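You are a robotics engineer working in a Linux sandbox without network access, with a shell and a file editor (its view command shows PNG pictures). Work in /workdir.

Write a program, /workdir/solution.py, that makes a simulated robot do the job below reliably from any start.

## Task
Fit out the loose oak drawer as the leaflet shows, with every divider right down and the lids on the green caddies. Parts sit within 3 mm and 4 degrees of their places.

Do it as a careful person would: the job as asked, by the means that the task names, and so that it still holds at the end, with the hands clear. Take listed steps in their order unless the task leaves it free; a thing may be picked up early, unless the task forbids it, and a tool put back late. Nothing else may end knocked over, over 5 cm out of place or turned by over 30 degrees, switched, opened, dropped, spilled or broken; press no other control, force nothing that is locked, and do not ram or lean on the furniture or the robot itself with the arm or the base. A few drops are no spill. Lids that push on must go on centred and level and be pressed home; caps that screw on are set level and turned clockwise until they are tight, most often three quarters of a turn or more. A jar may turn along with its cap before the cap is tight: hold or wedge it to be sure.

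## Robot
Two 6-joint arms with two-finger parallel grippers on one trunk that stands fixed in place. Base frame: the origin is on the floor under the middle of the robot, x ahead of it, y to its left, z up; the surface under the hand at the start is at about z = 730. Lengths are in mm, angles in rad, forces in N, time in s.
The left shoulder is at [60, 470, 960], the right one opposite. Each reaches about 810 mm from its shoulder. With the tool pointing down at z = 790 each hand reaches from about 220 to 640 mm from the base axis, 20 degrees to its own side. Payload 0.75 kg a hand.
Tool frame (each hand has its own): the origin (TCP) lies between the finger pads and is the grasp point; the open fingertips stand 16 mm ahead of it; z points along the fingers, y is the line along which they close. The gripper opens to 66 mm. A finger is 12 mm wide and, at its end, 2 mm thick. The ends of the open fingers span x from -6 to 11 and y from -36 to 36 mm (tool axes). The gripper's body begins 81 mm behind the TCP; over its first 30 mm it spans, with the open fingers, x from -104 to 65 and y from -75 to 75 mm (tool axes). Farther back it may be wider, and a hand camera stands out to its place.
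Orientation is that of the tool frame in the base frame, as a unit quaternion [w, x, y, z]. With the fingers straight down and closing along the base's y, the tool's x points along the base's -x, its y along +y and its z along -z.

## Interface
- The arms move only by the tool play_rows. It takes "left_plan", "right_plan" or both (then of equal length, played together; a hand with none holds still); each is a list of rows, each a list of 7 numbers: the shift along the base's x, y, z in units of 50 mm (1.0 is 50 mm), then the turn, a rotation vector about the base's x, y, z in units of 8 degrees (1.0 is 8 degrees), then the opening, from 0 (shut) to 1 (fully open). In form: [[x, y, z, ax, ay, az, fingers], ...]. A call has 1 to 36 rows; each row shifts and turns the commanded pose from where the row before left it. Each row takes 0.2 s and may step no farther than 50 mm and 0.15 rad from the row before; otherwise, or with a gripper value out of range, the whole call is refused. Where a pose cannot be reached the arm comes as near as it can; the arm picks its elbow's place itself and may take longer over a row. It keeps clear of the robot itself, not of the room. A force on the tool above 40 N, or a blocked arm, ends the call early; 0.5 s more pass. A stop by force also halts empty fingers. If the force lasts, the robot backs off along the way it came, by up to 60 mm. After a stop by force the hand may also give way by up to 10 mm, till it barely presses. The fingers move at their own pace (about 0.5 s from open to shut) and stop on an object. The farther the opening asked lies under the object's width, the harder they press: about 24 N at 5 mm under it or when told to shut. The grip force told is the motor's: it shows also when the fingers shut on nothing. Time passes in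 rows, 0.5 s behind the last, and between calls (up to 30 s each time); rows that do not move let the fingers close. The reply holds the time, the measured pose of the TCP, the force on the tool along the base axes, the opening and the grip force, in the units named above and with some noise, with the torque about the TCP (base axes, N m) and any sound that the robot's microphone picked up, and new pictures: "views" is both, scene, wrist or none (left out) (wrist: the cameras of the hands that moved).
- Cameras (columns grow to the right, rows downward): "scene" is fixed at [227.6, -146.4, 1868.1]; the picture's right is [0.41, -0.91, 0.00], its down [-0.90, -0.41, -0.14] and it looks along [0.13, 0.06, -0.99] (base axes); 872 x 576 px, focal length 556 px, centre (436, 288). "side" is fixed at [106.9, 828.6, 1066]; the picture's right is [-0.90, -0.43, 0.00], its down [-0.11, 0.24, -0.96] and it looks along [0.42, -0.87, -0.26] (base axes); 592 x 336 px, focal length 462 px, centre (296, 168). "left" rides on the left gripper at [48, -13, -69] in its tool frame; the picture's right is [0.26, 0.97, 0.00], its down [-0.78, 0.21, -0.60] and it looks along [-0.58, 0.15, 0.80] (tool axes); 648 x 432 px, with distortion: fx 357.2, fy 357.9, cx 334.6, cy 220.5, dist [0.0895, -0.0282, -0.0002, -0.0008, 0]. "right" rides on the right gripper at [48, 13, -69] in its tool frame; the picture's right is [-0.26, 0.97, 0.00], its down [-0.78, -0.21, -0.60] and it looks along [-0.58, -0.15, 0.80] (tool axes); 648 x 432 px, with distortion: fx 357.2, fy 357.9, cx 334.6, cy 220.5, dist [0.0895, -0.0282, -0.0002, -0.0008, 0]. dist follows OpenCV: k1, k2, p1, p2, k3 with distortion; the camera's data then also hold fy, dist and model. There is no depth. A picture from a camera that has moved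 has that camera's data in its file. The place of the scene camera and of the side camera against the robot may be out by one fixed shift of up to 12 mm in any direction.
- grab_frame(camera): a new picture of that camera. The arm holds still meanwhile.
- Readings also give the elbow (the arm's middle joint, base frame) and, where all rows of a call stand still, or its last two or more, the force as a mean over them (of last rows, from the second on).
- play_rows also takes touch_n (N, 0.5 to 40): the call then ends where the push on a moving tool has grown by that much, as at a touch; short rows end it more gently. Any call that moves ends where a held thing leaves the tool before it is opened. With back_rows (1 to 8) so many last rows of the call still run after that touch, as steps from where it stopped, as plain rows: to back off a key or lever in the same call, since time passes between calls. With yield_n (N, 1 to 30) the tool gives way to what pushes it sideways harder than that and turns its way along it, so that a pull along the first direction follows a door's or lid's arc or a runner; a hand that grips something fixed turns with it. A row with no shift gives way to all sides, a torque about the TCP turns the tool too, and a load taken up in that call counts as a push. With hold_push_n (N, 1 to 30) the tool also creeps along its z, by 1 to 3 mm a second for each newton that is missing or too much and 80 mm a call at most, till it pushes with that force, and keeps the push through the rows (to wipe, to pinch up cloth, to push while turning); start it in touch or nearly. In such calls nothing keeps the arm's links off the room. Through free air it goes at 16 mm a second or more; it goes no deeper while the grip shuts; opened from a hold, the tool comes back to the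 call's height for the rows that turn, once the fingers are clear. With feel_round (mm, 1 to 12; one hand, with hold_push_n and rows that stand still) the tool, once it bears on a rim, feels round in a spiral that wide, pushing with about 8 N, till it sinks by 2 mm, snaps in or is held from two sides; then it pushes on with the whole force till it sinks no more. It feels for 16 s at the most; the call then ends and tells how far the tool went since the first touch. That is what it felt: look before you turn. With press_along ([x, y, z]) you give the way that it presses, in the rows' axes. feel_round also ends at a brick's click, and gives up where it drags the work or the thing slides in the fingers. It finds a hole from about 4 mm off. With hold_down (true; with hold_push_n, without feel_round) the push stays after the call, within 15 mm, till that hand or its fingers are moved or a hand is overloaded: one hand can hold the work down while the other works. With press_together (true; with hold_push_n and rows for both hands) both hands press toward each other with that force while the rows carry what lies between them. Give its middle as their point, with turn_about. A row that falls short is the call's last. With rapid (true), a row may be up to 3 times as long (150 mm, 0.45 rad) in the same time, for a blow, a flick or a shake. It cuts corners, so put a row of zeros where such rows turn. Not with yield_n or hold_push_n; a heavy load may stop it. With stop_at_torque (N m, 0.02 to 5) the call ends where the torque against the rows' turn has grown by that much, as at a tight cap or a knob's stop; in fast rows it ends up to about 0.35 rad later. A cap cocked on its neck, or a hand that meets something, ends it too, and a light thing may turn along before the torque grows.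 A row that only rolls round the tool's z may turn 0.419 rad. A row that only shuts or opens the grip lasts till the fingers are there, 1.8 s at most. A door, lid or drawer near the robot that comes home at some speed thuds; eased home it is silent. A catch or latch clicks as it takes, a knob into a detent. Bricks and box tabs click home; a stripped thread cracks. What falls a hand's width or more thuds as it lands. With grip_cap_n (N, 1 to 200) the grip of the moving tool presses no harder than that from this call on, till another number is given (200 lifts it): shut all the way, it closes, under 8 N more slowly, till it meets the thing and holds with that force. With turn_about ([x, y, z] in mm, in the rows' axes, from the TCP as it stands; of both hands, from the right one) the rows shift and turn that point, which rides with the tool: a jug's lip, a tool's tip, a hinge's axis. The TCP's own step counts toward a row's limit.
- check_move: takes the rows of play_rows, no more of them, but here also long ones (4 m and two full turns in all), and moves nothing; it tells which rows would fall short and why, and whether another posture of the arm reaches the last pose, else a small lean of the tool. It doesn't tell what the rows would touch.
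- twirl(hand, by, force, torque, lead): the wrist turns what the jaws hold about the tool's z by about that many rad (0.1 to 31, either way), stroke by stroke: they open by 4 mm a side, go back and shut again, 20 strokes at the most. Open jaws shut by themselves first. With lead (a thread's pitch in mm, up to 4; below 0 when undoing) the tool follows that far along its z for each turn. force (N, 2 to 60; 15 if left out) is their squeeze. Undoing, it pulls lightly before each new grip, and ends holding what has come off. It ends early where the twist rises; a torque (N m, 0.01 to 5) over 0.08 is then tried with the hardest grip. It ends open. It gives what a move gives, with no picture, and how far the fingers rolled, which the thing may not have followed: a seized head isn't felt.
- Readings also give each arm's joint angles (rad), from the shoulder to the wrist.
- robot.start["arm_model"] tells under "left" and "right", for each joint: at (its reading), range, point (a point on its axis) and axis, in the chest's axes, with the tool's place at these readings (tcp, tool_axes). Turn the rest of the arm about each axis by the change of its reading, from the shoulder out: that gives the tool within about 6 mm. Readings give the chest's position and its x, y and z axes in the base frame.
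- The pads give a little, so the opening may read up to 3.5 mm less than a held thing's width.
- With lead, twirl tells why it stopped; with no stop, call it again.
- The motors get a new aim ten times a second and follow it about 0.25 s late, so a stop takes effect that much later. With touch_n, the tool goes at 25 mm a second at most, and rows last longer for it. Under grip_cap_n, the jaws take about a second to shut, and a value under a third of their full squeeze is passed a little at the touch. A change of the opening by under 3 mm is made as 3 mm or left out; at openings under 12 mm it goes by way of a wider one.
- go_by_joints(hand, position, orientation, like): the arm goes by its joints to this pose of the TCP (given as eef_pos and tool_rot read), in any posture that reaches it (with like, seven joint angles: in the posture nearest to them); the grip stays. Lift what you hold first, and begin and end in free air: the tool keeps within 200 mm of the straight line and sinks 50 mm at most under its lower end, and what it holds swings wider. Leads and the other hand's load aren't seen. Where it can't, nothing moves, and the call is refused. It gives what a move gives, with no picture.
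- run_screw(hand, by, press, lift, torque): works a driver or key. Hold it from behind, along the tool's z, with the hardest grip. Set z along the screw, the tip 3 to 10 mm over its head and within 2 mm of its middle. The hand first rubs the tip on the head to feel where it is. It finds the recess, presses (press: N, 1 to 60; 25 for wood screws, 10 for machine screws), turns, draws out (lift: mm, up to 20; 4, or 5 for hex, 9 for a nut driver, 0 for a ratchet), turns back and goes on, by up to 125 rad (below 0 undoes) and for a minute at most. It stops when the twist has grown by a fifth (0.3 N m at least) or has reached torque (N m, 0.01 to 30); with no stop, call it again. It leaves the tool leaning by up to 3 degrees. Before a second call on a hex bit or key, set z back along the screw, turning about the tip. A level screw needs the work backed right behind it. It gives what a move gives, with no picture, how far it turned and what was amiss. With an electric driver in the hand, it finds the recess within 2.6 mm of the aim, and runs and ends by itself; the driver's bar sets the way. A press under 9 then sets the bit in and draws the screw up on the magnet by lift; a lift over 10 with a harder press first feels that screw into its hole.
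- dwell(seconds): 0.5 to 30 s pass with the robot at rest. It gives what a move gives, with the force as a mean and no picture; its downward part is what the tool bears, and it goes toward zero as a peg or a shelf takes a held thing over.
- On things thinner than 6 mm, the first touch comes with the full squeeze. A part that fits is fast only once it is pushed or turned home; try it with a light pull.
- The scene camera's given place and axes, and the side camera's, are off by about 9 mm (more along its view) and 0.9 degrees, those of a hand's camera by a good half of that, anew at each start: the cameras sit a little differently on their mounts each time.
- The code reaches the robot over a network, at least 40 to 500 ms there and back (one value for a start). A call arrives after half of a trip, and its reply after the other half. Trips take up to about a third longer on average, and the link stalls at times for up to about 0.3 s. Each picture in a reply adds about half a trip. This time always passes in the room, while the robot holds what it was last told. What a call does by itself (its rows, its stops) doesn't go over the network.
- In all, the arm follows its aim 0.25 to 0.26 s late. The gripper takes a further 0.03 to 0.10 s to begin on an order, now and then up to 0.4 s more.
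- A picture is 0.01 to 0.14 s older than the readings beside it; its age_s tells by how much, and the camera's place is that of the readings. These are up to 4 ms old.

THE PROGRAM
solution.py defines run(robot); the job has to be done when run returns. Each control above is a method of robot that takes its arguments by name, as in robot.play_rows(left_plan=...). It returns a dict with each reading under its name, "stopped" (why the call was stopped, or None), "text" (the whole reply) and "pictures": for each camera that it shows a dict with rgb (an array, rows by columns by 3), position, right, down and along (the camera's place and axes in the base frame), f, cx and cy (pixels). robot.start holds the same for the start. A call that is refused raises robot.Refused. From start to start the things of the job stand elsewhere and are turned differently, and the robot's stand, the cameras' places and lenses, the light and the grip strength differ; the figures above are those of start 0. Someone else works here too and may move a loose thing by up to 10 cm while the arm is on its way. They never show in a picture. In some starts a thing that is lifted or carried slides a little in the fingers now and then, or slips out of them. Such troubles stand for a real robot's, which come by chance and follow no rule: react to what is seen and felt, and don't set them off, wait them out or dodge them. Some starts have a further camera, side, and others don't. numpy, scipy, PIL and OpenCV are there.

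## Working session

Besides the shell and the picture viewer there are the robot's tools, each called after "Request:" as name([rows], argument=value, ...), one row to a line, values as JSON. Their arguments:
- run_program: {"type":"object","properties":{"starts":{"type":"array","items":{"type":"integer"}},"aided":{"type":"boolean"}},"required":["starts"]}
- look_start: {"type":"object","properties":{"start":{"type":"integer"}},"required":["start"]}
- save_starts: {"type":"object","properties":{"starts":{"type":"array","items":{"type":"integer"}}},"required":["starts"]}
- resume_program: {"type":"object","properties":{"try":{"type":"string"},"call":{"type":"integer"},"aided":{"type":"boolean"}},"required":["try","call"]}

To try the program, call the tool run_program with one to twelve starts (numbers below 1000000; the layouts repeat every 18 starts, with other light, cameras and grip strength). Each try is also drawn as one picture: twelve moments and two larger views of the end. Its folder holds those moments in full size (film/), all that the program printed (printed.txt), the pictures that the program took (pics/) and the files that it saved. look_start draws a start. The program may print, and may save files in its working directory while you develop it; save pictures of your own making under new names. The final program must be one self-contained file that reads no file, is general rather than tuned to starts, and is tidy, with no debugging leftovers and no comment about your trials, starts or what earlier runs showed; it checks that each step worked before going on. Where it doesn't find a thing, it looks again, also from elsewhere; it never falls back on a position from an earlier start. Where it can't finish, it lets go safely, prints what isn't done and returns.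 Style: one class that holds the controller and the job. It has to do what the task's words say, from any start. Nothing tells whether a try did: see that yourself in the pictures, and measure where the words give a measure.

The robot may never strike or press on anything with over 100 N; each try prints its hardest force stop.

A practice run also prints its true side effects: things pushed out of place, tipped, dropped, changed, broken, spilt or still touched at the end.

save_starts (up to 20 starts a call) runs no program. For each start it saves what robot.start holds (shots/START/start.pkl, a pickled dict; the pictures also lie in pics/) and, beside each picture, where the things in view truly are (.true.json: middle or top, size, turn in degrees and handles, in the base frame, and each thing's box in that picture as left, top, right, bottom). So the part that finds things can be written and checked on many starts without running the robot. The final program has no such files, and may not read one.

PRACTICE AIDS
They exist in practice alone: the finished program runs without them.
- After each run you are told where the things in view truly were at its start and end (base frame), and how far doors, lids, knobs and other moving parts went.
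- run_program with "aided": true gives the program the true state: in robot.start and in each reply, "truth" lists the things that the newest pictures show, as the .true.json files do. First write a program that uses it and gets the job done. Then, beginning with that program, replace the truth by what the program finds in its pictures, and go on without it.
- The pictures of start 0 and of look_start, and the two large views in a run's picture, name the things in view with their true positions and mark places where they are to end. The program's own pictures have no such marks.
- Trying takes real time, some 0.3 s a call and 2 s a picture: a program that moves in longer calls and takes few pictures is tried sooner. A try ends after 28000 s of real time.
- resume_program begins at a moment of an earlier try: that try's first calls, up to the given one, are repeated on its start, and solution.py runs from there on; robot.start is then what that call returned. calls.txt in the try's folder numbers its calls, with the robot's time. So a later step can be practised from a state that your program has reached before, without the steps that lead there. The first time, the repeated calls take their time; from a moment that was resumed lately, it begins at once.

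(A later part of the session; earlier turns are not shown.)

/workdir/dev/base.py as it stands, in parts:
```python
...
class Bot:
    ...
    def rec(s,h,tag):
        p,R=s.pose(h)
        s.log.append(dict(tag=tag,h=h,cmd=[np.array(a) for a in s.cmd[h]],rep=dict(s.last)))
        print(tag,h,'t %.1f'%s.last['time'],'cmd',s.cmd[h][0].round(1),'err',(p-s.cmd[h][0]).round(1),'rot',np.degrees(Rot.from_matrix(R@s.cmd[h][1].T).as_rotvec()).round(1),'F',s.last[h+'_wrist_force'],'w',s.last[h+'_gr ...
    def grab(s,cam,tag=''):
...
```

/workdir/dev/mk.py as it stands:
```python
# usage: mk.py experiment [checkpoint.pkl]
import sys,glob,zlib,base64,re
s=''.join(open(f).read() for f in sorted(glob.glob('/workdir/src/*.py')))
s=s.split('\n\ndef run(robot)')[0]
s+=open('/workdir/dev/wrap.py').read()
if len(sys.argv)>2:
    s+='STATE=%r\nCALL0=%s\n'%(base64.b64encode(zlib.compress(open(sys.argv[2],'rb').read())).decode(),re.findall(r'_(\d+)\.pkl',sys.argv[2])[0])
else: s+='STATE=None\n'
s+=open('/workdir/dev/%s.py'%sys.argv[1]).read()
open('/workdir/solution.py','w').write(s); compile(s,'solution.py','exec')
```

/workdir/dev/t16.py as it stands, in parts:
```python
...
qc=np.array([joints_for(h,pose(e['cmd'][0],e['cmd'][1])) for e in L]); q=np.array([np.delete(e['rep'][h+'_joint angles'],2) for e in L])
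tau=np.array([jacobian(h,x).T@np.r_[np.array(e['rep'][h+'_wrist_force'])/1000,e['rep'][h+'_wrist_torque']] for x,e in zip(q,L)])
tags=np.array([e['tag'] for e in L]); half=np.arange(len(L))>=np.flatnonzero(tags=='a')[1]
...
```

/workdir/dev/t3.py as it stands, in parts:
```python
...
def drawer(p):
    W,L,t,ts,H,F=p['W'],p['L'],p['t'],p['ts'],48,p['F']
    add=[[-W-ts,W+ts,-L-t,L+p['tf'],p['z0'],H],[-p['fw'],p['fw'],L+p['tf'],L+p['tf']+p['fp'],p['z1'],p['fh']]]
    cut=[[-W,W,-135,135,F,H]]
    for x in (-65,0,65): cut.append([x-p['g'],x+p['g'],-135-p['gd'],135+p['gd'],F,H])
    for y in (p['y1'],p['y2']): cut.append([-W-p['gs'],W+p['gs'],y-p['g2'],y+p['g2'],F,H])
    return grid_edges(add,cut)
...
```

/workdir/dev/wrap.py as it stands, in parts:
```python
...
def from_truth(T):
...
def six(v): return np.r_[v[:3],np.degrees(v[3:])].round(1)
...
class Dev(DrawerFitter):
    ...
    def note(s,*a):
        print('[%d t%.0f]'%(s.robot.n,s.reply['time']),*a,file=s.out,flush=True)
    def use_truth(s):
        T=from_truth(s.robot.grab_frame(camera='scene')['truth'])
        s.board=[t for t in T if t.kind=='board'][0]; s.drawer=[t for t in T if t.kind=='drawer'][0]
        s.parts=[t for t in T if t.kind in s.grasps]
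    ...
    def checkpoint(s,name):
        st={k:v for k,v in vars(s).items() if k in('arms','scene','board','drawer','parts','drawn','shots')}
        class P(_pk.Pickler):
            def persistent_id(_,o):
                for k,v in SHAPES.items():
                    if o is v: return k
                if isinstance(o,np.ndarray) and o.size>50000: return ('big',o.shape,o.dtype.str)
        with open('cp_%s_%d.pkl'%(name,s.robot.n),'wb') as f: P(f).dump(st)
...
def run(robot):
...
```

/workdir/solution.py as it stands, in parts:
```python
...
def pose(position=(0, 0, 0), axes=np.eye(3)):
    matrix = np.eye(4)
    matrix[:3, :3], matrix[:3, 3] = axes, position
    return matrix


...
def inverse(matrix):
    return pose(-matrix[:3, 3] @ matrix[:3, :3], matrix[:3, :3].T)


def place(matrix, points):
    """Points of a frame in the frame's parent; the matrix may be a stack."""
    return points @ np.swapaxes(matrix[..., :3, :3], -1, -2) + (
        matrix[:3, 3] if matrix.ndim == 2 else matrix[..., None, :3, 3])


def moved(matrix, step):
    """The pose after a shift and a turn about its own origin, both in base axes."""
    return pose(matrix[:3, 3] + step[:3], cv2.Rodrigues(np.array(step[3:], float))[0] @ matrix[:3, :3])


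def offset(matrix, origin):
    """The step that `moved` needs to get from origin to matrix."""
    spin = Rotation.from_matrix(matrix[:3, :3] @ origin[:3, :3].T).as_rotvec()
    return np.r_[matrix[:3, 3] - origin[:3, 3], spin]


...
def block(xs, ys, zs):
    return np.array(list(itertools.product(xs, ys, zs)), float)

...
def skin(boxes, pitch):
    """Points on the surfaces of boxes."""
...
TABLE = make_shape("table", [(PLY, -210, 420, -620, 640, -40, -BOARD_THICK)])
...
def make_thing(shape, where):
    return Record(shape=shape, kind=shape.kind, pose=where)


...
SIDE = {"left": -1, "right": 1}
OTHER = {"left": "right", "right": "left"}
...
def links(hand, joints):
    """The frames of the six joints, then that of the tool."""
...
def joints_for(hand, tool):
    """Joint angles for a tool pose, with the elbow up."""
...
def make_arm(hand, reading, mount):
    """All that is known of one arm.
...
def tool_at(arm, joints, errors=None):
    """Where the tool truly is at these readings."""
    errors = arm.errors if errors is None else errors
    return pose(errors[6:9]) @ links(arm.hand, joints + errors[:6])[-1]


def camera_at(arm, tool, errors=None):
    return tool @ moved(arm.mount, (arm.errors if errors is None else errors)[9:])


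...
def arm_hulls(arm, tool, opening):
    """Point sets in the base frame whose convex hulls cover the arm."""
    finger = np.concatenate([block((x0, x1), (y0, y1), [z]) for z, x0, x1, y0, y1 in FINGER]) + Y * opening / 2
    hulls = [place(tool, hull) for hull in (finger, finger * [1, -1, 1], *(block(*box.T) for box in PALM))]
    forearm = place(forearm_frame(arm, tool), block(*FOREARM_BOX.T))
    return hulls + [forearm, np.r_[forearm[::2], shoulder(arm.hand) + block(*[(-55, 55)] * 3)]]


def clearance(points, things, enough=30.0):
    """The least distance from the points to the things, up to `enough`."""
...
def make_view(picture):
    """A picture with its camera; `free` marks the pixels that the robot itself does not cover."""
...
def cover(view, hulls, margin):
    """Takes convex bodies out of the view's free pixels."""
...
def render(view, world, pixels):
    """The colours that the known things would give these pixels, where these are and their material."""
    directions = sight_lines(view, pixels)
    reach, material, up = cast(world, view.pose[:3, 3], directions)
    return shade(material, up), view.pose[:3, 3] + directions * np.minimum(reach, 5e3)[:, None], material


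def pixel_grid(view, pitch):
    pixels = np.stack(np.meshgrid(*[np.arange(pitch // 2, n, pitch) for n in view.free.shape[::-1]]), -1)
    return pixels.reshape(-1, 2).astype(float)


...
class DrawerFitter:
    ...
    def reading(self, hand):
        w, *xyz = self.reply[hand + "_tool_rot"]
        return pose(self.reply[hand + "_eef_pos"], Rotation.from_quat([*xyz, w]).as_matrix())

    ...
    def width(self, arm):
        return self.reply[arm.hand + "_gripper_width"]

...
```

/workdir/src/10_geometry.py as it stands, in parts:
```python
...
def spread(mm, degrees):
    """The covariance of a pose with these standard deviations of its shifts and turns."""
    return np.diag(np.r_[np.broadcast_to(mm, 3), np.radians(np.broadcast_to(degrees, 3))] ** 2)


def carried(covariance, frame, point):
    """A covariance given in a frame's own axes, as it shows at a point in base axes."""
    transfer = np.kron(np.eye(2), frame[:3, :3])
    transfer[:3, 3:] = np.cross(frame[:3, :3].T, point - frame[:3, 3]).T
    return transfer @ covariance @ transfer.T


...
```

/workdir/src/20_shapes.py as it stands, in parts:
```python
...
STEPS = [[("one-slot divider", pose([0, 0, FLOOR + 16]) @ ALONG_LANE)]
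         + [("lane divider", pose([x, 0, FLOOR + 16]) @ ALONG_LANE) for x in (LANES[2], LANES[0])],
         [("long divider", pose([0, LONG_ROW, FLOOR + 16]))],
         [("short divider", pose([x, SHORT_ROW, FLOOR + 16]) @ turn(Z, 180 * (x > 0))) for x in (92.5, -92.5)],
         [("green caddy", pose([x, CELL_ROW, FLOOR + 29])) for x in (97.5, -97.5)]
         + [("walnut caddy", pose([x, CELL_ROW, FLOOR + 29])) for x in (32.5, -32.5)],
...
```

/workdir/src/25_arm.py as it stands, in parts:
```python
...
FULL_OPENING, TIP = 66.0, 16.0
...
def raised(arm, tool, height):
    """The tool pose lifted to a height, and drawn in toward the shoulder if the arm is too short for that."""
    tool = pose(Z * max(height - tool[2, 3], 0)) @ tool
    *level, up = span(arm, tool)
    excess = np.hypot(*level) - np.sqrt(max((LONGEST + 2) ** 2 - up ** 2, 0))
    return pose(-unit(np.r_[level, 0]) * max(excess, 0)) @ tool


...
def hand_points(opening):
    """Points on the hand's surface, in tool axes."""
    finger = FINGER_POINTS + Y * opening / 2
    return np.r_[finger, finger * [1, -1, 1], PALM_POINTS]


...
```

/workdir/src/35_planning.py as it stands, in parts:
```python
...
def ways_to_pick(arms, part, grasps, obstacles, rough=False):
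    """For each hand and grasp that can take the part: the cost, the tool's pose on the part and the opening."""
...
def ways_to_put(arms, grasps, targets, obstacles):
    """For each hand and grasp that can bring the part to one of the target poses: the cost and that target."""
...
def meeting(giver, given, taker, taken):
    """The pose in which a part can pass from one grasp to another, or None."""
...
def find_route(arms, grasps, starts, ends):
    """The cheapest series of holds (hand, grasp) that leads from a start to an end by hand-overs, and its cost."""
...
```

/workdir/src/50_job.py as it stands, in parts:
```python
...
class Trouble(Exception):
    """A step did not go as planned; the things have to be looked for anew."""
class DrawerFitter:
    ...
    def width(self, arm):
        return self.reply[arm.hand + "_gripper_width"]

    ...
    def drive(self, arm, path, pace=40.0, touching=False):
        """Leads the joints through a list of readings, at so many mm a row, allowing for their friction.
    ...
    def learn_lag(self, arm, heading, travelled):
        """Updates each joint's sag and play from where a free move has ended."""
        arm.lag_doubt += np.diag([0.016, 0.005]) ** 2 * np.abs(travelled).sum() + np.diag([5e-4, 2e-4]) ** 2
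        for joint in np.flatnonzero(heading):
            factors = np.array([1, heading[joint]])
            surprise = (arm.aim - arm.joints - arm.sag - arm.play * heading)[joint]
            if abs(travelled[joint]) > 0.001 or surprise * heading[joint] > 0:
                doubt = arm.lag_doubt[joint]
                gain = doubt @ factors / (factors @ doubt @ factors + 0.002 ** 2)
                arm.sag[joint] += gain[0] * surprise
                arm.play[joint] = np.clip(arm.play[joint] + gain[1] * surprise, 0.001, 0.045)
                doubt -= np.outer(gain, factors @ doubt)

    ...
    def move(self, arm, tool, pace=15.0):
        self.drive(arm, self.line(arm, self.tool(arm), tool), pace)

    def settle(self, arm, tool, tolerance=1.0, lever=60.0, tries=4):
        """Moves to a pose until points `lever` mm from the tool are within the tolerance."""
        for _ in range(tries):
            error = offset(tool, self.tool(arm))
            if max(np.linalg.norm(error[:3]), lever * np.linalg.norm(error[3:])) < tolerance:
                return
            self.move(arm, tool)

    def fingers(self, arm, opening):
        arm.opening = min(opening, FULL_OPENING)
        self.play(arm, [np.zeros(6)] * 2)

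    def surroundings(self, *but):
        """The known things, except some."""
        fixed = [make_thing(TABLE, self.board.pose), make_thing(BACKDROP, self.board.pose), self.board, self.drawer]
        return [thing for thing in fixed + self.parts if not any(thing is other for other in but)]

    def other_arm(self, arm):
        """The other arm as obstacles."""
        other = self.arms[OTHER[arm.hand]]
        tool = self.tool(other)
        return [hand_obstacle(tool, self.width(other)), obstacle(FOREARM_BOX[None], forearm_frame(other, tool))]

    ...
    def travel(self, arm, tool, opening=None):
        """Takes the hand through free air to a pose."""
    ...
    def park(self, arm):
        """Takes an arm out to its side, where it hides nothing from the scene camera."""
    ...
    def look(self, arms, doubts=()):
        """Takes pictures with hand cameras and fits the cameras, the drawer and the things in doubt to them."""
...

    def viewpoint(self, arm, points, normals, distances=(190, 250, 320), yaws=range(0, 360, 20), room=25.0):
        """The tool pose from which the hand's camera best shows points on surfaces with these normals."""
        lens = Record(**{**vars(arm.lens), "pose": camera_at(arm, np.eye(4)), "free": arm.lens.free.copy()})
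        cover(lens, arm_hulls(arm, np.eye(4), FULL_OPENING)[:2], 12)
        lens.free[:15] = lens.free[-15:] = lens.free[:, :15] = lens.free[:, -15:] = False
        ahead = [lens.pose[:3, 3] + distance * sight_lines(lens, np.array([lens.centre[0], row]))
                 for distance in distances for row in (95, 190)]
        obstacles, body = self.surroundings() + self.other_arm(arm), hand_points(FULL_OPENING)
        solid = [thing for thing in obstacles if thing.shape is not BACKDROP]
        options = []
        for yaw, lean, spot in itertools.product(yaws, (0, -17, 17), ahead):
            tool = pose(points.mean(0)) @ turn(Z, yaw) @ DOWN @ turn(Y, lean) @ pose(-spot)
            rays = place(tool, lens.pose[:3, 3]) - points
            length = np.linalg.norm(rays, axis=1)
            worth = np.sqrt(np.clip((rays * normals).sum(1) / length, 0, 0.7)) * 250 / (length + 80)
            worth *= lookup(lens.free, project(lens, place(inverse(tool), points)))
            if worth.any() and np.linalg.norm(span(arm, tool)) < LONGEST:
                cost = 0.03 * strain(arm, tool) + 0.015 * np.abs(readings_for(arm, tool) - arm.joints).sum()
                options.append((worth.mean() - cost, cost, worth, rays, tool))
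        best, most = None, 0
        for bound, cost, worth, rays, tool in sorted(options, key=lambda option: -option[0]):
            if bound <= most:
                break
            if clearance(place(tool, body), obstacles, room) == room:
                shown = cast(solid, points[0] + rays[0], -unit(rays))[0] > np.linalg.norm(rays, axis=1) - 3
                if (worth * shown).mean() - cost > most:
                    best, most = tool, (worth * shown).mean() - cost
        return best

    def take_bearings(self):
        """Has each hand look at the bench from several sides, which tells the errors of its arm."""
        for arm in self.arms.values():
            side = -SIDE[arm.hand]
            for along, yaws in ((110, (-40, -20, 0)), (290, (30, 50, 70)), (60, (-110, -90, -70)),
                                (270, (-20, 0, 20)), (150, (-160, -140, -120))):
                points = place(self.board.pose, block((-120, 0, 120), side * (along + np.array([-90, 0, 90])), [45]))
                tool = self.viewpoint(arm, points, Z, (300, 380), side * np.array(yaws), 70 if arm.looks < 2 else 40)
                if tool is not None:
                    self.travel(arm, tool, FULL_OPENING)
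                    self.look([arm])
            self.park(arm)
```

```bash
cd /workdir; cat runs/010_start2/out.txt
```

```text
[3 t9] Traceback (most recent call last):
  File "solution.py", line 1092, in run
    try: main(d)
         ~~~~^^^
  File "solution.py", line 1100, in main
    d.use_truth()
    ~~~~~~~~~~~^^
  File "solution.py", line 1059, in use_truth
    s.board=[t for t in T if t.kind=='board'][0]; s.drawer=[t for t in T if t.kind=='drawer'][0]
            ~~~~~~~~~~~~~~~~~~~~~~~~~~~~~~~~~^^^
IndexError: list index out of range

[3 t9] end, real 8 s, cpu 1 s
```

```bash
cd /workdir; python3 - <<'E'
import pickle
st,c=pickle.load(open('runs/010_start2/calls.pkl','rb'))
r=c[-1][2]; print(r.keys(), r['text'][:300]); print([t['name'] for t in r['truth']]); print([t['name'] for t in st['truth']])
E
```

```text
dict_keys(['stopped', 'text', 'taken', 'truth', 'pictures']) taken
['lane divider', 'one-slot divider', 'lane divider', 'long walnut divider', 'short walnut divider', 'short walnut divider', 'painted caddy', 'walnut caddy', 'walnut caddy', 'painted caddy', 'caddy lid', 'caddy lid']
['lane divider', 'one-slot divider', 'lane divider', 'long walnut divider', 'short walnut divider', 'short walnut divider', 'painted caddy', 'walnut caddy', 'walnut caddy', 'painted caddy', 'caddy lid', 'caddy lid', 'loose oak drawer', 'drawer kit board', 'electric cross screwdriver']
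```

```bash
cd /workdir; python3 - <<'E'
p='dev/wrap.py'; s=open(p).read()
s=s.replace("T=from_truth(s.robot.grab_frame(camera='scene')['truth'])\n","T=from_truth(s.robot.start['truth'])\n")
open(p,'w').write(s)
E
cat > dev/fake.py <<'E'
# kinematic stand-in (no contacts) to catch plain bugs offline: python3 dev/fake.py LAYOUT
import sys,os,pickle,json
exec(compile(open('/workdir/solution.py').read(),'solution.py','exec'))
class Fake:
    class Refused(Exception): pass
    def __init__(s,n):
        s.start=pickle.load(open(f'/workdir/shots/{n}/start.pkl','rb')); s.tr=json.load(open(f'/workdir/shots/{n}/pics/000_scene.true.json'))['things']
        s.start['truth']=s.tr; s.T=from_truth(s.tr); s.t=0; s.a={}; s.rng=np.random.default_rng(n)
        s.T.append(make_thing(TABLE,[t for t in s.T if t.kind=='board'][0].pose))
        for h in SIDE:
            w,*xyz=s.start[h+'_tool_rot']; T=pose(s.start[h+'_eef_pos'],Rotation.from_quat([*xyz,w]).as_matrix())
            a=make_arm(h,T,inverse(T)@make_view(s.start['pictures'][h]).pose); a.cmd=T; a.w=66.; a.errors=s.rng.normal(size=15)*np.r_[[.015]*6,[3]*6,[.005]*3]; s.a[h]=a
    def reply(s):
        r=dict(time=s.t,stopped=None,text='')
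        for h,a in s.a.items():
            T=links(h,a.joints)[-1]; x,y,z,w=Rotation.from_matrix(T[:3,:3]).as_quat()
            r.update({h+'_eef_pos':T[:3,3].round(1),h+'_tool_rot':np.round([w,x,y,z],3),h+'_gripper_width':a.w,h+'_wrist_force':np.zeros(3),h+'_grasp_force':0})
        return r
    def play_rows(s,**kw):
        for h,a in s.a.items():
            rows=kw.get(h+'_plan',[]); assert len(rows)<=36
            for r in rows:
                assert np.linalg.norm(r[:3])<=1 and np.linalg.norm(r[3:6])*8<=8.59 and 0<=r[6]<=1,r
                a.cmd=moved(a.cmd,np.array(r[:6])*np.repeat([50,np.radians(8)],3)); q=joints_for(h,a.cmd); s.t+=.2
                assert np.abs(links(h,q)[-1]-a.cmd).max()<.1,'unreachable'
                a.joints=np.clip(a.joints,q-a.play,q+a.play); T=tool_at(a,a.joints); w=r[6]*66
                if a.held and w>a.w+1:
                    o=s.a[OTHER[h]]
                    if o.held is a.held: o.grip=inverse(tool_at(o,o.joints))@a.held.pose
                    a.held=None
                if not a.held:
                    a.w=w
                    for t in s.T if w<1 else []:
                        if t.kind in('board','table'): continue
                        if clearance(place(T,block([2],np.linspace(-25,25,26),[13])),[t])==0:
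                            P=place(inverse(T)@t.pose,skin(t.shape.solids,3)); P=P[(abs(P[:,0]-2)<5)&(abs(P[:,2]-11)<5)&(abs(P[:,1])<35),1]
                            a.held=t; a.grip=pose(-Y*(P.max()+P.min())/2)@inverse(T)@t.pose; a.w=np.ptp(P)-1; break
                if a.held and s.a[OTHER[h]].held is not a.held:
                    old=a.held.pose; a.held.pose=T@a.grip
                    if a.held.kind=='drawer':
                        d=offset(a.held.pose,old); a.held.pose=pose([d[0],d[1],0])@old
                        for t in s.T:
                            if t is not a.held and t.kind not in('board','table') and (abs(place(inverse(old),t.pose[:3,3]))<[135,135,90]).all(): t.pose=pose([d[0],d[1],0])@t.pose
        s.t+=.5; return s.reply()
    def grab_frame(s,camera):
        p=dict(s.start['pictures'][camera]); v=make_view(p); a=s.a.get(camera)
        if a:
            C=links(camera,a.joints)[-1]@a.mount; p.update(position=C[:3,3],right=C[:3,0],down=C[:3,1],along=C[:3,2]); v.pose=camera_at(a,tool_at(a,a.joints))
        px=pixel_grid(v,1); im=np.concatenate([render(v,s.T,c)[0] for c in np.array_split(px,8)]).reshape(v.rgb.shape)
        for b in s.a.values(): cover(v,arm_hulls(b,tool_at(b,b.joints),b.w)[:2 if b is a else 9],0)
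        im[~v.free]=30; p['rgb']=cv2.GaussianBlur(im,(0,0),.7).astype(np.uint8)
        return dict(pictures={camera:p},stopped=None,text='',truth=s.tr)
os.makedirs('/workdir/fake',exist_ok=True); os.chdir('/workdir/fake')
run(Fake(int(sys.argv[1])))
E
python3 dev/mk.py x1; time python3 dev/fake.py 2; cat fake/out.txt
```

```text
[4 t12]  look#1 left agree 0.99/389 cam [ 2.3  9.4  5.7  1.8 -1.5  0.6] drawer 0.99/287 [-0.   0.1  0. ]
[6 t15]  look#2 left agree 0.99/270 cam [-1.8 -0.2 -0.5  0.1  0.  -0.1] drawer 1.00/29 [ 0. -0.  0.]
[8 t18]  look#3 left agree 1.00/415 cam [ 0.1 -0.9  0.2  0.1  0.2 -0. ] drawer 1.00/259 [ 0.  0. -0.]
[10 t21]  look#4 left agree 1.00/290 cam [ 0.  -0.1 -0.1  0.   0.   0. ] drawer 0.99/93 [-0.  -0.1  0. ]
[12 t26]  look#5 left agree 1.00/423 cam [-0.2  0.1 -0.1 -0.  -0.   0. ] drawer 1.00/268 [ 0.  0. -0.]
[15 t38]  look#6 right agree 0.99/179 cam [ 6.   9.2 -4.1  1.4 -0.4 -0.1] drawer 0.99/177 [-0.1 -0.1  0.1]
[17 t41]  look#7 right agree 0.99/152 cam [ 0.5 -3.3 -1.2 -0.1 -0.1  0. ] drawer 1.00/40 [ 0.1  0.1 -0. ]
[19 t45]  look#8 right agree 1.00/374 cam [-2.5 -1.  -0.2  0.4  0.5  0.2] drawer 1.00/329 [-0.1 -0.1 -0. ]
[21 t48]  look#9 right agree 1.00/240 cam [-0.7 -0.7  0.1 -0.1 -0.   0. ] drawer 0.99/116 [ 0.1  0.2 -0. ]
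[23 t52]  look#10 right agree 0.99/438 cam [ 0.3 -0.1 -0.2  0.  -0.  -0. ] drawer 0.99/340 [ 0.  0. -0.]
[24 t58] left [  2.8  -7.3  -6.2 -36.6  26.4  11.8  -1.1   2.4   1.   -1.7   2.7  -1.1  -1.6  -3.9  -3.1] sd [ 5.5  5.9  9.5  1.8  7.6 16.6  1.7  2.1  3.6  0.9  1.   3.3  1.9  2.  15.9] [-0.1 -0.2  0.1  0.4  0.  -0.7] [ 3.6 22.   7.   3.8  3.9  4.6]
[24 t58] right [ -2.5   5.5  -6.5   2.  -13.2   4.4   0.7   1.8  -0.6  -3.2   2.6   4.7  -8.1  -8.5  -0.1] sd [ 5.1 10.6 15.3  1.7 10.1 16.4  2.9  2.6  4.6  0.8  1.1  2.8  1.7  1.7 15.9] [ 0.1  0.2 -0.  -0.2  0.2  0.1] [ 3.3 22.   7.1  3.9  3.9  4.5]
[24 t58] end, real 16 s, cpu 16 s
real	0m15.952s
user	0m15.648s
sys	0m0.428s
```

```bash
cd /workdir; python3 - <<'E'
p='src/50_job.py'; s=open(p).read()
s=s.replace("yaws=range(0, 360, 20), room=25.0):","yaws=range(0, 360, 20), leans=(0, -17, 17),\n                  room=25.0):").replace("itertools.product(yaws, (0, -17, 17), ahead)","itertools.product(yaws, leans, ahead)")
a=s.index("            for along, yaws in ((110"); b=s.index("                if tool is not None:")
s=s[:a]+'''            for along, yaw, lean in ((110, -20, 0), (290, 50, 0), (60, -90, 10), (200, -30, -25), (270, 0, 25),
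                                     (150, -140, 0)):
                points = place(self.board.pose, block((-120, 0, 120), side * (along + np.array([-90, 0, 90])), [45]))
                tool = self.viewpoint(arm, points, Z, (280, 360), side * (yaw + np.array([-20, 0, 20])), [lean],
                                      70 if arm.looks < 2 else 40)
'''+s[b:]
open(p,'w').write(s)
E
python3 dev/mk.py x1; python3 dev/fake.py 2; tail -3 fake/out.txt; grep -c look fake/out.txt
```

```text
[26 t63] left [  3.1  -7.7  -6.  -36.6  26.7  12.2  -0.9   2.4   1.   -1.7   2.7  -0.9  -1.6  -4.   -3.1] sd [ 3.7  3.8  5.5  1.4  4.5 16.2  1.2  1.5  2.4  0.6  1.   1.7  1.5  1.5 15.9] [ 1.1 -0.  -0.1 -0.5  0.4  1.3] [ 3.5 21.9  6.9  4.5  4.2  5. ]
[26 t63] right [ -2.4   6.4  -8.3   1.5 -12.7   4.3   0.4   1.6   0.   -3.    2.5   5.6  -8.3  -8.7  -0.2] sd [ 5.3  6.3 10.4  1.7  8.2 16.5  2.2  2.3  3.8  0.7  1.2  2.   1.8  1.8 15.9] [-0.5 -0.4  0.3  0.6 -0.5  0.2] [ 3.4 22.2  7.2  4.2  4.3  4.2]
[26 t63] end, real 16 s, cpu 17 s
11
```

Request:
run_program(starts=[2], aided=true)

```text
start 2: the program ran to its end; ended at 82 s after 26 calls; force stops 0; side effects: none; picture: runs/011_start2/film.png
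truly, at the start (base frame, mm): lane divider middle [417.0, 425.0, 759.0], turned 0.0 degrees; one-slot divider middle [417.0, 315.0, 759.0], turned 0.0 degrees; lane divider middle [417.0, 370.0, 759.0], turned 0.0 degrees; long walnut divider middle [417.0, 480.0, 759.0], turned 0.0 degrees; short walnut divider middle [582.0, -159.0, 755.0], turned 60.0 degrees; short walnut divider middle [474.0, -254.0, 755.0], turned -40.0 degrees; painted caddy middle [291.0, -231.0, 768.0], turned -71.0 degrees; walnut caddy middle [305.0, -327.0, 768.0], turned -19.0 degrees; walnut caddy middle [372.0, -214.0, 768.0], turned -159.0 degrees; painted caddy middle [527.0, -419.0, 765.0], turned -123.0 degrees; caddy lid middle [398.0, -366.0, 754.0], turned 137.0 degrees; caddy lid middle [495.0, -325.0, 754.0], turned -82.0 degrees; loose oak drawer middle [420.0, 76.0, 789.0], turned -180.0 degrees; drawer kit board middle [425.0, 60.0, 741.0], turned -90.0 degrees; electric cross screwdriver middle [679.0, -167.0, 889.0], turned -90.0 degrees
truly, at the end (base frame, mm): lane divider middle [417.0, 425.0, 759.0], turned 0.0 degrees; one-slot divider middle [417.0, 315.0, 759.0], turned 0.0 degrees; lane divider middle [417.0, 370.0, 759.0], turned 0.0 degrees; long walnut divider middle [417.0, 480.0, 759.0], turned 0.0 degrees; short walnut divider middle [582.0, -159.0, 755.0], turned 60.0 degrees; short walnut divider middle [474.0, -254.0, 755.0], turned -40.0 degrees; painted caddy middle [291.0, -231.0, 768.0], turned -71.0 degrees; walnut caddy middle [305.0, -327.0, 768.0], turned -19.0 degrees; walnut caddy middle [372.0, -214.0, 768.0], turned -159.0 degrees; painted caddy middle [527.0, -419.0, 765.0], turned -123.0 degrees; caddy lid middle [398.0, -366.0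, 754.0], turned 137.0 degrees; caddy lid middle [495.0, -325.0, 754.0], turned -82.0 degrees
truly, parts that move: way bar (green end pushed in: it drives in; red: o slides from -5 (shut) to 5 (open) mm: 5 at the start, 5 to 5 on the way, 5 at the end; electric cross screwdriver shaft turns from 0 (shut) to 360 (open) degrees: 0 at the start, 0 to 0 on the way, 0 at the end
```

```bash
cd /workdir; cat runs/011_start2/out.txt
```

```text
[4 t14]  look#1 left agree 0.77/368 cam [-5.2  2.4  3.4  3.6 -0.7 -3.9] drawer 0.74/288 [ 0.2 -0.5  0. ]
[6 t19]  look#2 left agree 0.92/233 cam [ 4.1 -7.1 -0.1  0.  -0.3 -0.2] drawer 0.96/27 [ 0.3 -0.2  0. ]
[8 t25]  look#3 left agree 0.92/366 cam [ 2.2  3.2 -1.2 -0.2  0.  -0.1] drawer 0.92/300 [-0.1 -0.4 -0.1]
[10 t31]  look#4 left agree 0.80/228 cam [-1.1 -0.5 -1.   0.1  0.1  0. ] drawer 0.83/100 [-0.9  0.2 -0.1]
[12 t35]  look#5 left agree 0.91/292 cam [-0.1  0.   0.3  0.1 -0.1 -0. ] drawer 0.81/49 [ 0.2 -0.   0.1]
[14 t42]  look#6 left agree 0.91/380 cam [-0.4 -0.2  0.3  0.1 -0.1 -0. ] drawer 0.89/230 [0.3 0.1 0. ]
[17 t54]  look#7 right agree 0.94/351 cam [ 3.5 -1.6 -3.7 -4.5 -1.6 -1.6] drawer 0.97/290 [ 0.3  0.3 -0.1]
[19 t59]  look#8 right agree 0.89/151 cam [ 1.5  3.4 -0.2  0.1 -0.1  0.1] drawer 1.00/38 [-0.3 -0.3 -0. ]
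[21 t62]  look#9 right agree 0.90/219 cam [ 1.5 -1.  -0.3  0.1  0.  -0.2] drawer 0.97/129 [-0.2  0.4  0. ]
[23 t67]  look#10 right agree 0.93/176 cam [ 0.1  0.2 -0.1 -0.1 -0.1  0.2] drawer 1.00/38 [-0.3 -0.2 -0.1]
[25 t74]  look#11 right agree 0.95/355 cam [-2.1  5.7  1.4 -0.7  0.  -0. ] drawer 0.94/298 [0.4 0.4 0.2]
[26 t82] left [ 16.3   1.3   3.2 -52.5  34.1 -37.1   6.7  -3.5   1.    8.9  -5.2  -4.    0.5   2.3   8.1] sd [ 3.9  3.9  6.1  1.5  5.3 16.3  1.4  1.4  2.6  0.7  1.1  1.7  1.5  1.7 15.8] [ 13.6   6.6   4.5  -7.6 -25.4  10.1] [ 1.  16.5 10.6  5.2 16.8  5.8]
[26 t82] right [ 10.4  -7.5  10.1 -57.3  48.   33.4   7.2   7.   -5.1   1.2  -0.5  -2.5   6.8   1.6   7.1] sd [ 5.6  7.   9.1  1.9  6.8 16.6  2.1  2.6  3.5  0.7  1.1  2.1  2.1  2.  15.9] [ 18.7 -12.2  33.7 -21.1 -47.8  17.9] [ 1.   3.3  1.   1.  21.   9.9]
[26 t82] end, real 66 s, cpu 4 s
```

```bash
cd /workdir; python3 - <<'E'
p='src/50_job.py'; s=open(p).read()
s=s.replace("np.diag([0.016, 0.005]) ** 2 * np.abs(travelled).sum()","np.diag([0.03, 0.003]) ** 2 * np.linalg.norm(travelled)")
s+='''
    def check_hold(self, arm):
        """Makes sure that the hand still has its part."""
        if abs(self.width(arm) + 1.5 - arm.grasp.width) > 4.5:
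            kind, arm.held = arm.held.kind, None
            raise Trouble(f"the {arm.hand} hand does not hold the {kind}")

    def doubt_in_hand(self, arm, size=1.0):
        """How a held part may lie off its known place between the pads."""
        doubt = spread((2.5, 1.5, 2.5), (2.5, 2.5, 2.5) if arm.held.kind == "lid" else (0.8, 2.5, 0.8))
        return carried(doubt * size ** 2, self.tool(arm) @ pose(10 * Z), arm.held.pose[:3, 3])

    def measure_held(self, arm, size=1.0):
        """Looks at a held part with both hands' cameras, and learns how it lies in the hand."""
        self.look(list(self.arms.values()), [(arm.held, self.doubt_in_hand(arm, size))])
        arm.grip = inverse(self.tool(arm)) @ arm.held.pose
        return arm.held.agree > 0.55

    # ------------------------------------------------------------ taking and passing parts

    def approach(self, arm, thing, way, doubt):
        """Brings the hand behind its grasp on a thing, and looks at the thing from there."""
        behind = raised(arm, thing.pose @ way.tool @ pose(-62 * Z), 0)
        obstacles = self.surroundings() + self.other_arm(arm)
        openings = [opening for opening in (FULL_OPENING, 48) if opening > way.opening
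                    and clearance(place(behind, hand_points(opening)), obstacles) > 10]
        self.travel(arm, behind, max(openings + [way.opening]))
        if thing is self.drawer:
            self.look([arm])
        else:
            self.look([arm], [(thing, doubt)])
        if thing.agree < 0.5:
            raise Trouble(f"the {thing.kind} is not where it was")

    def pinch(self, arm, tool, opening):
        """Moves the fingers in along their length and shuts them."""
        arm.opening = opening
        self.move(arm, raised(arm, tool @ pose(-40 * Z), 0))
        self.settle(arm, raised(arm, tool @ pose(-26 * Z), 0), 2.0, tries=3)
        for back in (12, 4, 0):
            self.move(arm, tool @ pose(-back * Z), 8)
        self.settle(arm, tool, 1.2, tries=2)
        self.fingers(arm, 0)

    def take(self, arm, part, grasp, way):
        """Picks up a part that rests somewhere."""
        self.approach(arm, part, way, spread((4, 4, 0.7), (0.7, 0.7, 2.5)))
        self.pinch(arm, part.pose @ way.tool, way.opening)
        arm.held, arm.grasp, arm.grip, part.seat = part, grasp, inverse(grasp.pose), None
        self.move(arm, raised(arm, self.tool(arm), self.tool(arm)[2, 3] + 40), 8)
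        self.check_hold(arm)

    def let_go(self, arm, back=45):
        """Opens the fingers a little and draws them off along their length."""
        self.drive(arm, [arm.joints])
        arm.held = None
        self.fingers(arm, arm.grasp.width + 8)
        self.move(arm, raised(arm, self.tool(arm) @ pose(-back * Z), 0))

    def hand_over(self, giver, taker, grasp):
        """Passes the held part to the other hand, in the air."""
        part = giver.held
        where = meeting(giver, inverse(giver.grip), taker, grasp.pose)
        if where is None:
            raise Trouble(f"the hands cannot meet at the {part.kind}")
        self.travel(giver, where @ inverse(giver.grip))
        self.check_hold(giver)
        way = Record(tool=grasp.pose, opening=min(grasp.width + 16, FULL_OPENING))
        self.approach(taker, part, way, self.doubt_in_hand(giver))
        giver.grip = inverse(self.tool(giver)) @ part.pose
        self.pinch(taker, part.pose @ grasp.pose, way.opening)
        taker.held, taker.grasp, taker.grip = part, grasp, inverse(grasp.pose)
        self.check_hold(taker)
        self.let_go(giver, 60)
        self.check_hold(taker)

    # ------------------------------------------------------------ putting parts in

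    def watch(self, arm, points):
        """Brings the free hand to where its camera shows these points."""
        observer = self.arms[OTHER[arm.hand]]
        tool = self.viewpoint(observer, points, Z)
        if tool is not None:
            self.travel(observer, tool, FULL_OPENING)

    def hover(self, arm, seat, rise):
        """Holds the part over its place, under the eye of the other hand."""
        def tool(height):
            return raised(arm, self.drawer.pose @ pose(height * Z) @ seat @ inverse(arm.grip), 0)

        self.travel(arm, tool(rise + 25))
        self.check_hold(arm)
        self.move(arm, tool(rise + 12))
        low, high = arm.held.shape.solids[0]
        ends = block((low[0], high[0]), (low[1], high[1]), (low[2], high[2]))
        self.watch(arm, place(arm.held.pose, ends))
        self.measure_held(arm)
        self.settle(arm, tool(rise + 7), 1.5, high[0], 2)
'''
open(p,'w').write(s)
E
cat > dev/x2.py <<'E'
def main(d):
    for a in d.arms.values(): d.park(a)
    d.use_truth()
    d.take_bearings()
    d.checkpoint('cal')
    kind,seat=STEPS[0][0]; part=[p for p in d.parts if p.kind==kind][0]; G=d.grasps[kind]; obs=d.surroundings(part)
    st=ways_to_pick(d.arms,part,G,obs); en=ways_to_put(d.arms,G,[Record(pose=d.drawer.pose@seat)],obs)
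    route,cost=find_route(d.arms,G,st,en); d.note(route,cost)
    arm=d.arms[route[0][0]]; d.take(arm,part,G[route[0][1]],st[route[0]]); d.note('width',d.width(arm))
    for h,i in route[1:]: d.hand_over(arm,d.arms[h],G[i]); arm=d.arms[h]
    d.hover(arm,seat,45)
    d.checkpoint('hover')
    for k in range(4):
        d.measure_held(arm); d.note('off',six(offset(part.pose,d.drawer.pose@pose(50*Z)@seat)))
        d.move(arm,d.drawer.pose@pose((50+k%2*4)*Z)@seat@inverse(arm.grip)); d.note('read off',six(offset(part.pose,d.drawer.pose@pose((50+k%2*4)*Z)@seat)))
    d.note(arm.sag*1e3,arm.play*1e3)
E
python3 dev/mk.py x2; python3 dev/fake.py 2; tail -12 fake/out.txt
```

```text
[49 t90]  look#19 left agree 0.99/99 cam [-0. -0. -0.  0. -0. -0.] drawer 0.99/249 [ 0. -0. -0.]
[49 t90]  look#20 right agree 0.99/323 cam [-0.  0. -0.  0.  0. -0.] drawer 0.99/249 [ 0. -0. -0.]
[49 t90]     one-slot divider 1.00/118 moved [-0.   0.1  0.1 -0.1  0.   0.1] sd [0.3 0.4 0.4 0.3 0.2 0.1]
[49 t90] off [-0.3  0.2  3.8 -0.   0.1 -0. ]
[50 t91] read off [-0.1  0.1 -0.1  0.   0.   0.1]
[52 t91]  look#21 left agree 0.99/94 cam [ 0. -0. -0.  0.  0. -0.] drawer 0.99/241 [-0.  0.  0.]
[52 t91]  look#22 right agree 0.99/318 cam [-0.  0.  0.  0.  0. -0.] drawer 0.99/241 [-0.  0.  0.]
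[52 t91]     one-slot divider 1.00/116 moved [-0.1 -0.  -0.  -0.   0.  -0.1] sd [0.3 0.4 0.4 0.3 0.2 0.1]
[52 t91] off [-0.2  0.  -0.2 -0.   0.1 -0. ]
[53 t92] read off [-0.  -0.1  0.1 -0.1 -0.  -0.1]
[53 t92] [-0.2  0.1 -0.1  0.6  0.3 -0.5] [ 3.6 22.   7.2  3.7  4.2  4. ]
[53 t92] end, real 36 s, cpu 36 s
```

Request:
run_program(starts=[2], aided=true)

```text
start 2: the program ran to its end; ended at 137 s after 58 calls; force stops 0; side effects: drawer lane mid is still touched; picture: runs/012_start2/film.png
truly, at the start (base frame, mm): lane divider middle [417.0, 425.0, 759.0], turned 0.0 degrees; one-slot divider middle [417.0, 315.0, 759.0], turned 0.0 degrees; lane divider middle [417.0, 370.0, 759.0], turned 0.0 degrees; long walnut divider middle [417.0, 480.0, 759.0], turned 0.0 degrees; short walnut divider middle [582.0, -159.0, 755.0], turned 60.0 degrees; short walnut divider middle [474.0, -254.0, 755.0], turned -40.0 degrees; painted caddy middle [291.0, -231.0, 768.0], turned -71.0 degrees; walnut caddy middle [305.0, -327.0, 768.0], turned -19.0 degrees; walnut caddy middle [372.0, -214.0, 768.0], turned -159.0 degrees; painted caddy middle [527.0, -419.0, 765.0], turned -123.0 degrees; caddy lid middle [398.0, -366.0, 754.0], turned 137.0 degrees; caddy lid middle [495.0, -325.0, 754.0], turned -82.0 degrees; loose oak drawer middle [420.0, 76.0, 789.0], turned -180.0 degrees; drawer kit board middle [425.0, 60.0, 741.0], turned -90.0 degrees; electric cross screwdriver middle [679.0, -167.0, 889.0], turned -90.0 degrees
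truly, at the end (base frame, mm): lane divider middle [417.0, 425.0, 759.0], turned 0.0 degrees; one-slot divider middle [420.0, 53.0, 820.0], turned -90.0 degrees; lane divider middle [417.0, 370.0, 759.0], turned 0.0 degrees; long walnut divider middle [417.0, 480.0, 759.0], turned 0.0 degrees; short walnut divider middle [582.0, -159.0, 755.0], turned 60.0 degrees; short walnut divider middle [474.0, -254.0, 755.0], turned -40.0 degrees; painted caddy middle [291.0, -231.0, 768.0], turned -71.0 degrees; walnut caddy middle [305.0, -327.0, 768.0], turned -19.0 degrees; walnut caddy middle [372.0, -214.0, 768.0], turned -159.0 degrees; painted caddy middle [527.0, -419.0, 765.0], turned -123.0 degrees; caddy lid middle [398.0, -366.0, 754.0], turned 137.0 degrees; caddy lid middle [495.0, -325.0, 754.0], turned -82.0 degrees; loose oak drawer middle [420.0, 76.0, 789.0], turned -180.0 degrees; drawer kit board middle [425.0, 60.0, 741.0], turned -90.0 degrees; way bar (green end pushed in: it drives in; red: o middle [674.0, -167.0, 838.0], slid to 5.0 (shut -5.0, open 5.0); electric cross screwdriver middle [679.0, -167.0, 889.0], turned -90.0 degrees
truly, parts that move: way bar (green end pushed in: it drives in; red: o slides from -5 (shut) to 5 (open) mm: 5 at the start, 5 to 5 on the way, 5 at the end; electric cross screwdriver shaft turns from 0 (shut) to 360 (open) degrees: 0 at the start, 0 to 0 on the way, 0 at the end
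```

```bash
cd /workdir; tail -n +12 runs/012_start2/out.txt; cat > dev/v.py <<'E'
# v.py RUN n n n -> pics/a.png
import sys,cv2,numpy as np,glob
r=glob.glob('/workdir/runs/%s*'%sys.argv[1])[0] if sys.argv[1]!='fake' else '/workdir/fake'
ims=[cv2.imread('%s/v%03d.jpg'%(r,int(n))) for n in sys.argv[2:]]
sc=1 if len(ims)==1 else .8 if len(ims)<=4 else .55; cols=1 if len(ims)==1 else 2 if len(ims)<=4 else 3
ims=[cv2.resize(i,(int(972*sc),int(648*sc)),interpolation=cv2.INTER_AREA) for i in ims]
while len(ims)%cols: ims.append(ims[0]*0)
cv2.imwrite('/workdir/pics/a.png',np.vstack([np.hstack(ims[i:i+cols]) for i in range(0,len(ims),cols)]))
E
python3 dev/v.py 012 12 13 14 16
```

```text
[26 t82] (('left', 100),) 0.1283817778264278
[28 t86]  look#12 left agree 0.93/276 cam [ 0.   0.2  0.5  0.  -0.1 -0. ] drawer 0.00/0 [0. 0. 0.]
[28 t86]     one-slot divider 1.00/176 moved [-0.3  0.1 -0.2  0.2  0.  -0. ] sd [1.1 0.4 0.7 0.3 0.6 0.2]
[39 t105] width 7.2
[44 t120]  look#13 left agree 0.81/140 cam [ 0.1  0.1 -1.1 -0.   0.  -0. ] drawer 0.93/330 [ 0.2 -0.5 -0. ]
[44 t120]  look#14 right agree 0.90/403 cam [-0.7  0.2 -0.6 -0.1  0.2  0.1] drawer 0.93/330 [ 0.2 -0.5 -0. ]
[44 t120]     one-slot divider 0.84/106 moved [ 0.9  1.5  0.2  0.3 -0.  -0.4] sd [0.6 0.5 0.6 0.3 0.4 0.3]
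[48 t124]  look#15 left agree 0.92/133 cam [ 0.2 -0.2 -0.9 -0.1  0.   0. ] drawer 0.93/324 [0.1 0.  0. ]
[48 t124]  look#16 right agree 0.90/403 cam [-0.   0.4 -0.1 -0.   0.1  0. ] drawer 0.93/324 [0.1 0.  0. ]
[48 t124]     one-slot divider 0.98/107 moved [-0.1  1.1  0.   0.1  0.5 -0.1] sd [0.5 0.5 0.6 0.3 0.3 0.3]
[48 t124] off [-0.8  1.8  1.7  0.2  0.7 -0.1]
[49 t127] read off [ 0.7  1.9 -2.3  0.3  0.3 -0.2]
[51 t127]  look#17 left agree 0.92/129 cam [ 0.3 -0.1 -0.4 -0.1  0.  -0. ] drawer 0.92/319 [-0. -0. -0.]
[51 t127]  look#18 right agree 0.89/402 cam [ 0.   0.2  0.  -0.   0.1  0. ] drawer 0.92/319 [-0. -0. -0.]
[51 t127]     one-slot divider 0.98/107 moved [-0.2  1.   0.1  0.1 -0.  -0. ] sd [0.5 0.5 0.6 0.3 0.3 0.3]
[51 t127] off [ 0.5  2.9 -2.2  0.4  0.3 -0.2]
[52 t130] read off [-1.3  1.7 -5.3  0.6  0.4  0. ]
[54 t130]  look#19 left agree 0.90/131 cam [ 0.2 -0.  -0.5 -0.   0.1 -0. ] drawer 0.92/320 [0.  0.1 0. ]
[54 t130]  look#20 right agree 0.90/400 cam [ 0.1  0.1 -0.1 -0.   0.1  0. ] drawer 0.92/320 [0.  0.1 0. ]
[54 t130]     one-slot divider 0.97/108 moved [-0.4  0.5  1.  -0.1 -0.2 -0. ] sd [0.5 0.5 0.6 0.3 0.3 0.3]
[54 t130] off [-1.7  2.1 -0.3  0.5  0.2  0. ]
[55 t134] read off [-0.6 -0.4 -0.1  0.1 -0.   0. ]
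[57 t134]  look#21 left agree 0.89/134 cam [ 0.1 -0.  -0.1 -0.   0.  -0. ] drawer 0.91/324 [0. 0. 0.]
[57 t134]  look#22 right agree 0.90/401 cam [ 0.1  0.1 -0.1 -0.   0.   0. ] drawer 0.91/324 [0. 0. 0.]
[57 t134]     one-slot divider 0.95/108 moved [ 0.1  0.9  0.3 -0.  -0.1 -0. ] sd [0.5 0.5 0.6 0.3 0.3 0.3]
[57 t134] off [-0.5  0.5  0.2  0.1 -0.2 -0. ]
[58 t137] read off [ 0.4  0.5  1.7 -0.2  0.1  0.1]
[58 t137] [  6.5 -16.7 -14.3 -20.7  -2.3  15.3] [ 2.5 20.3  5.   2.4  4.6  3. ]
[58 t137] end, real 126 s, cpu 7 s
```

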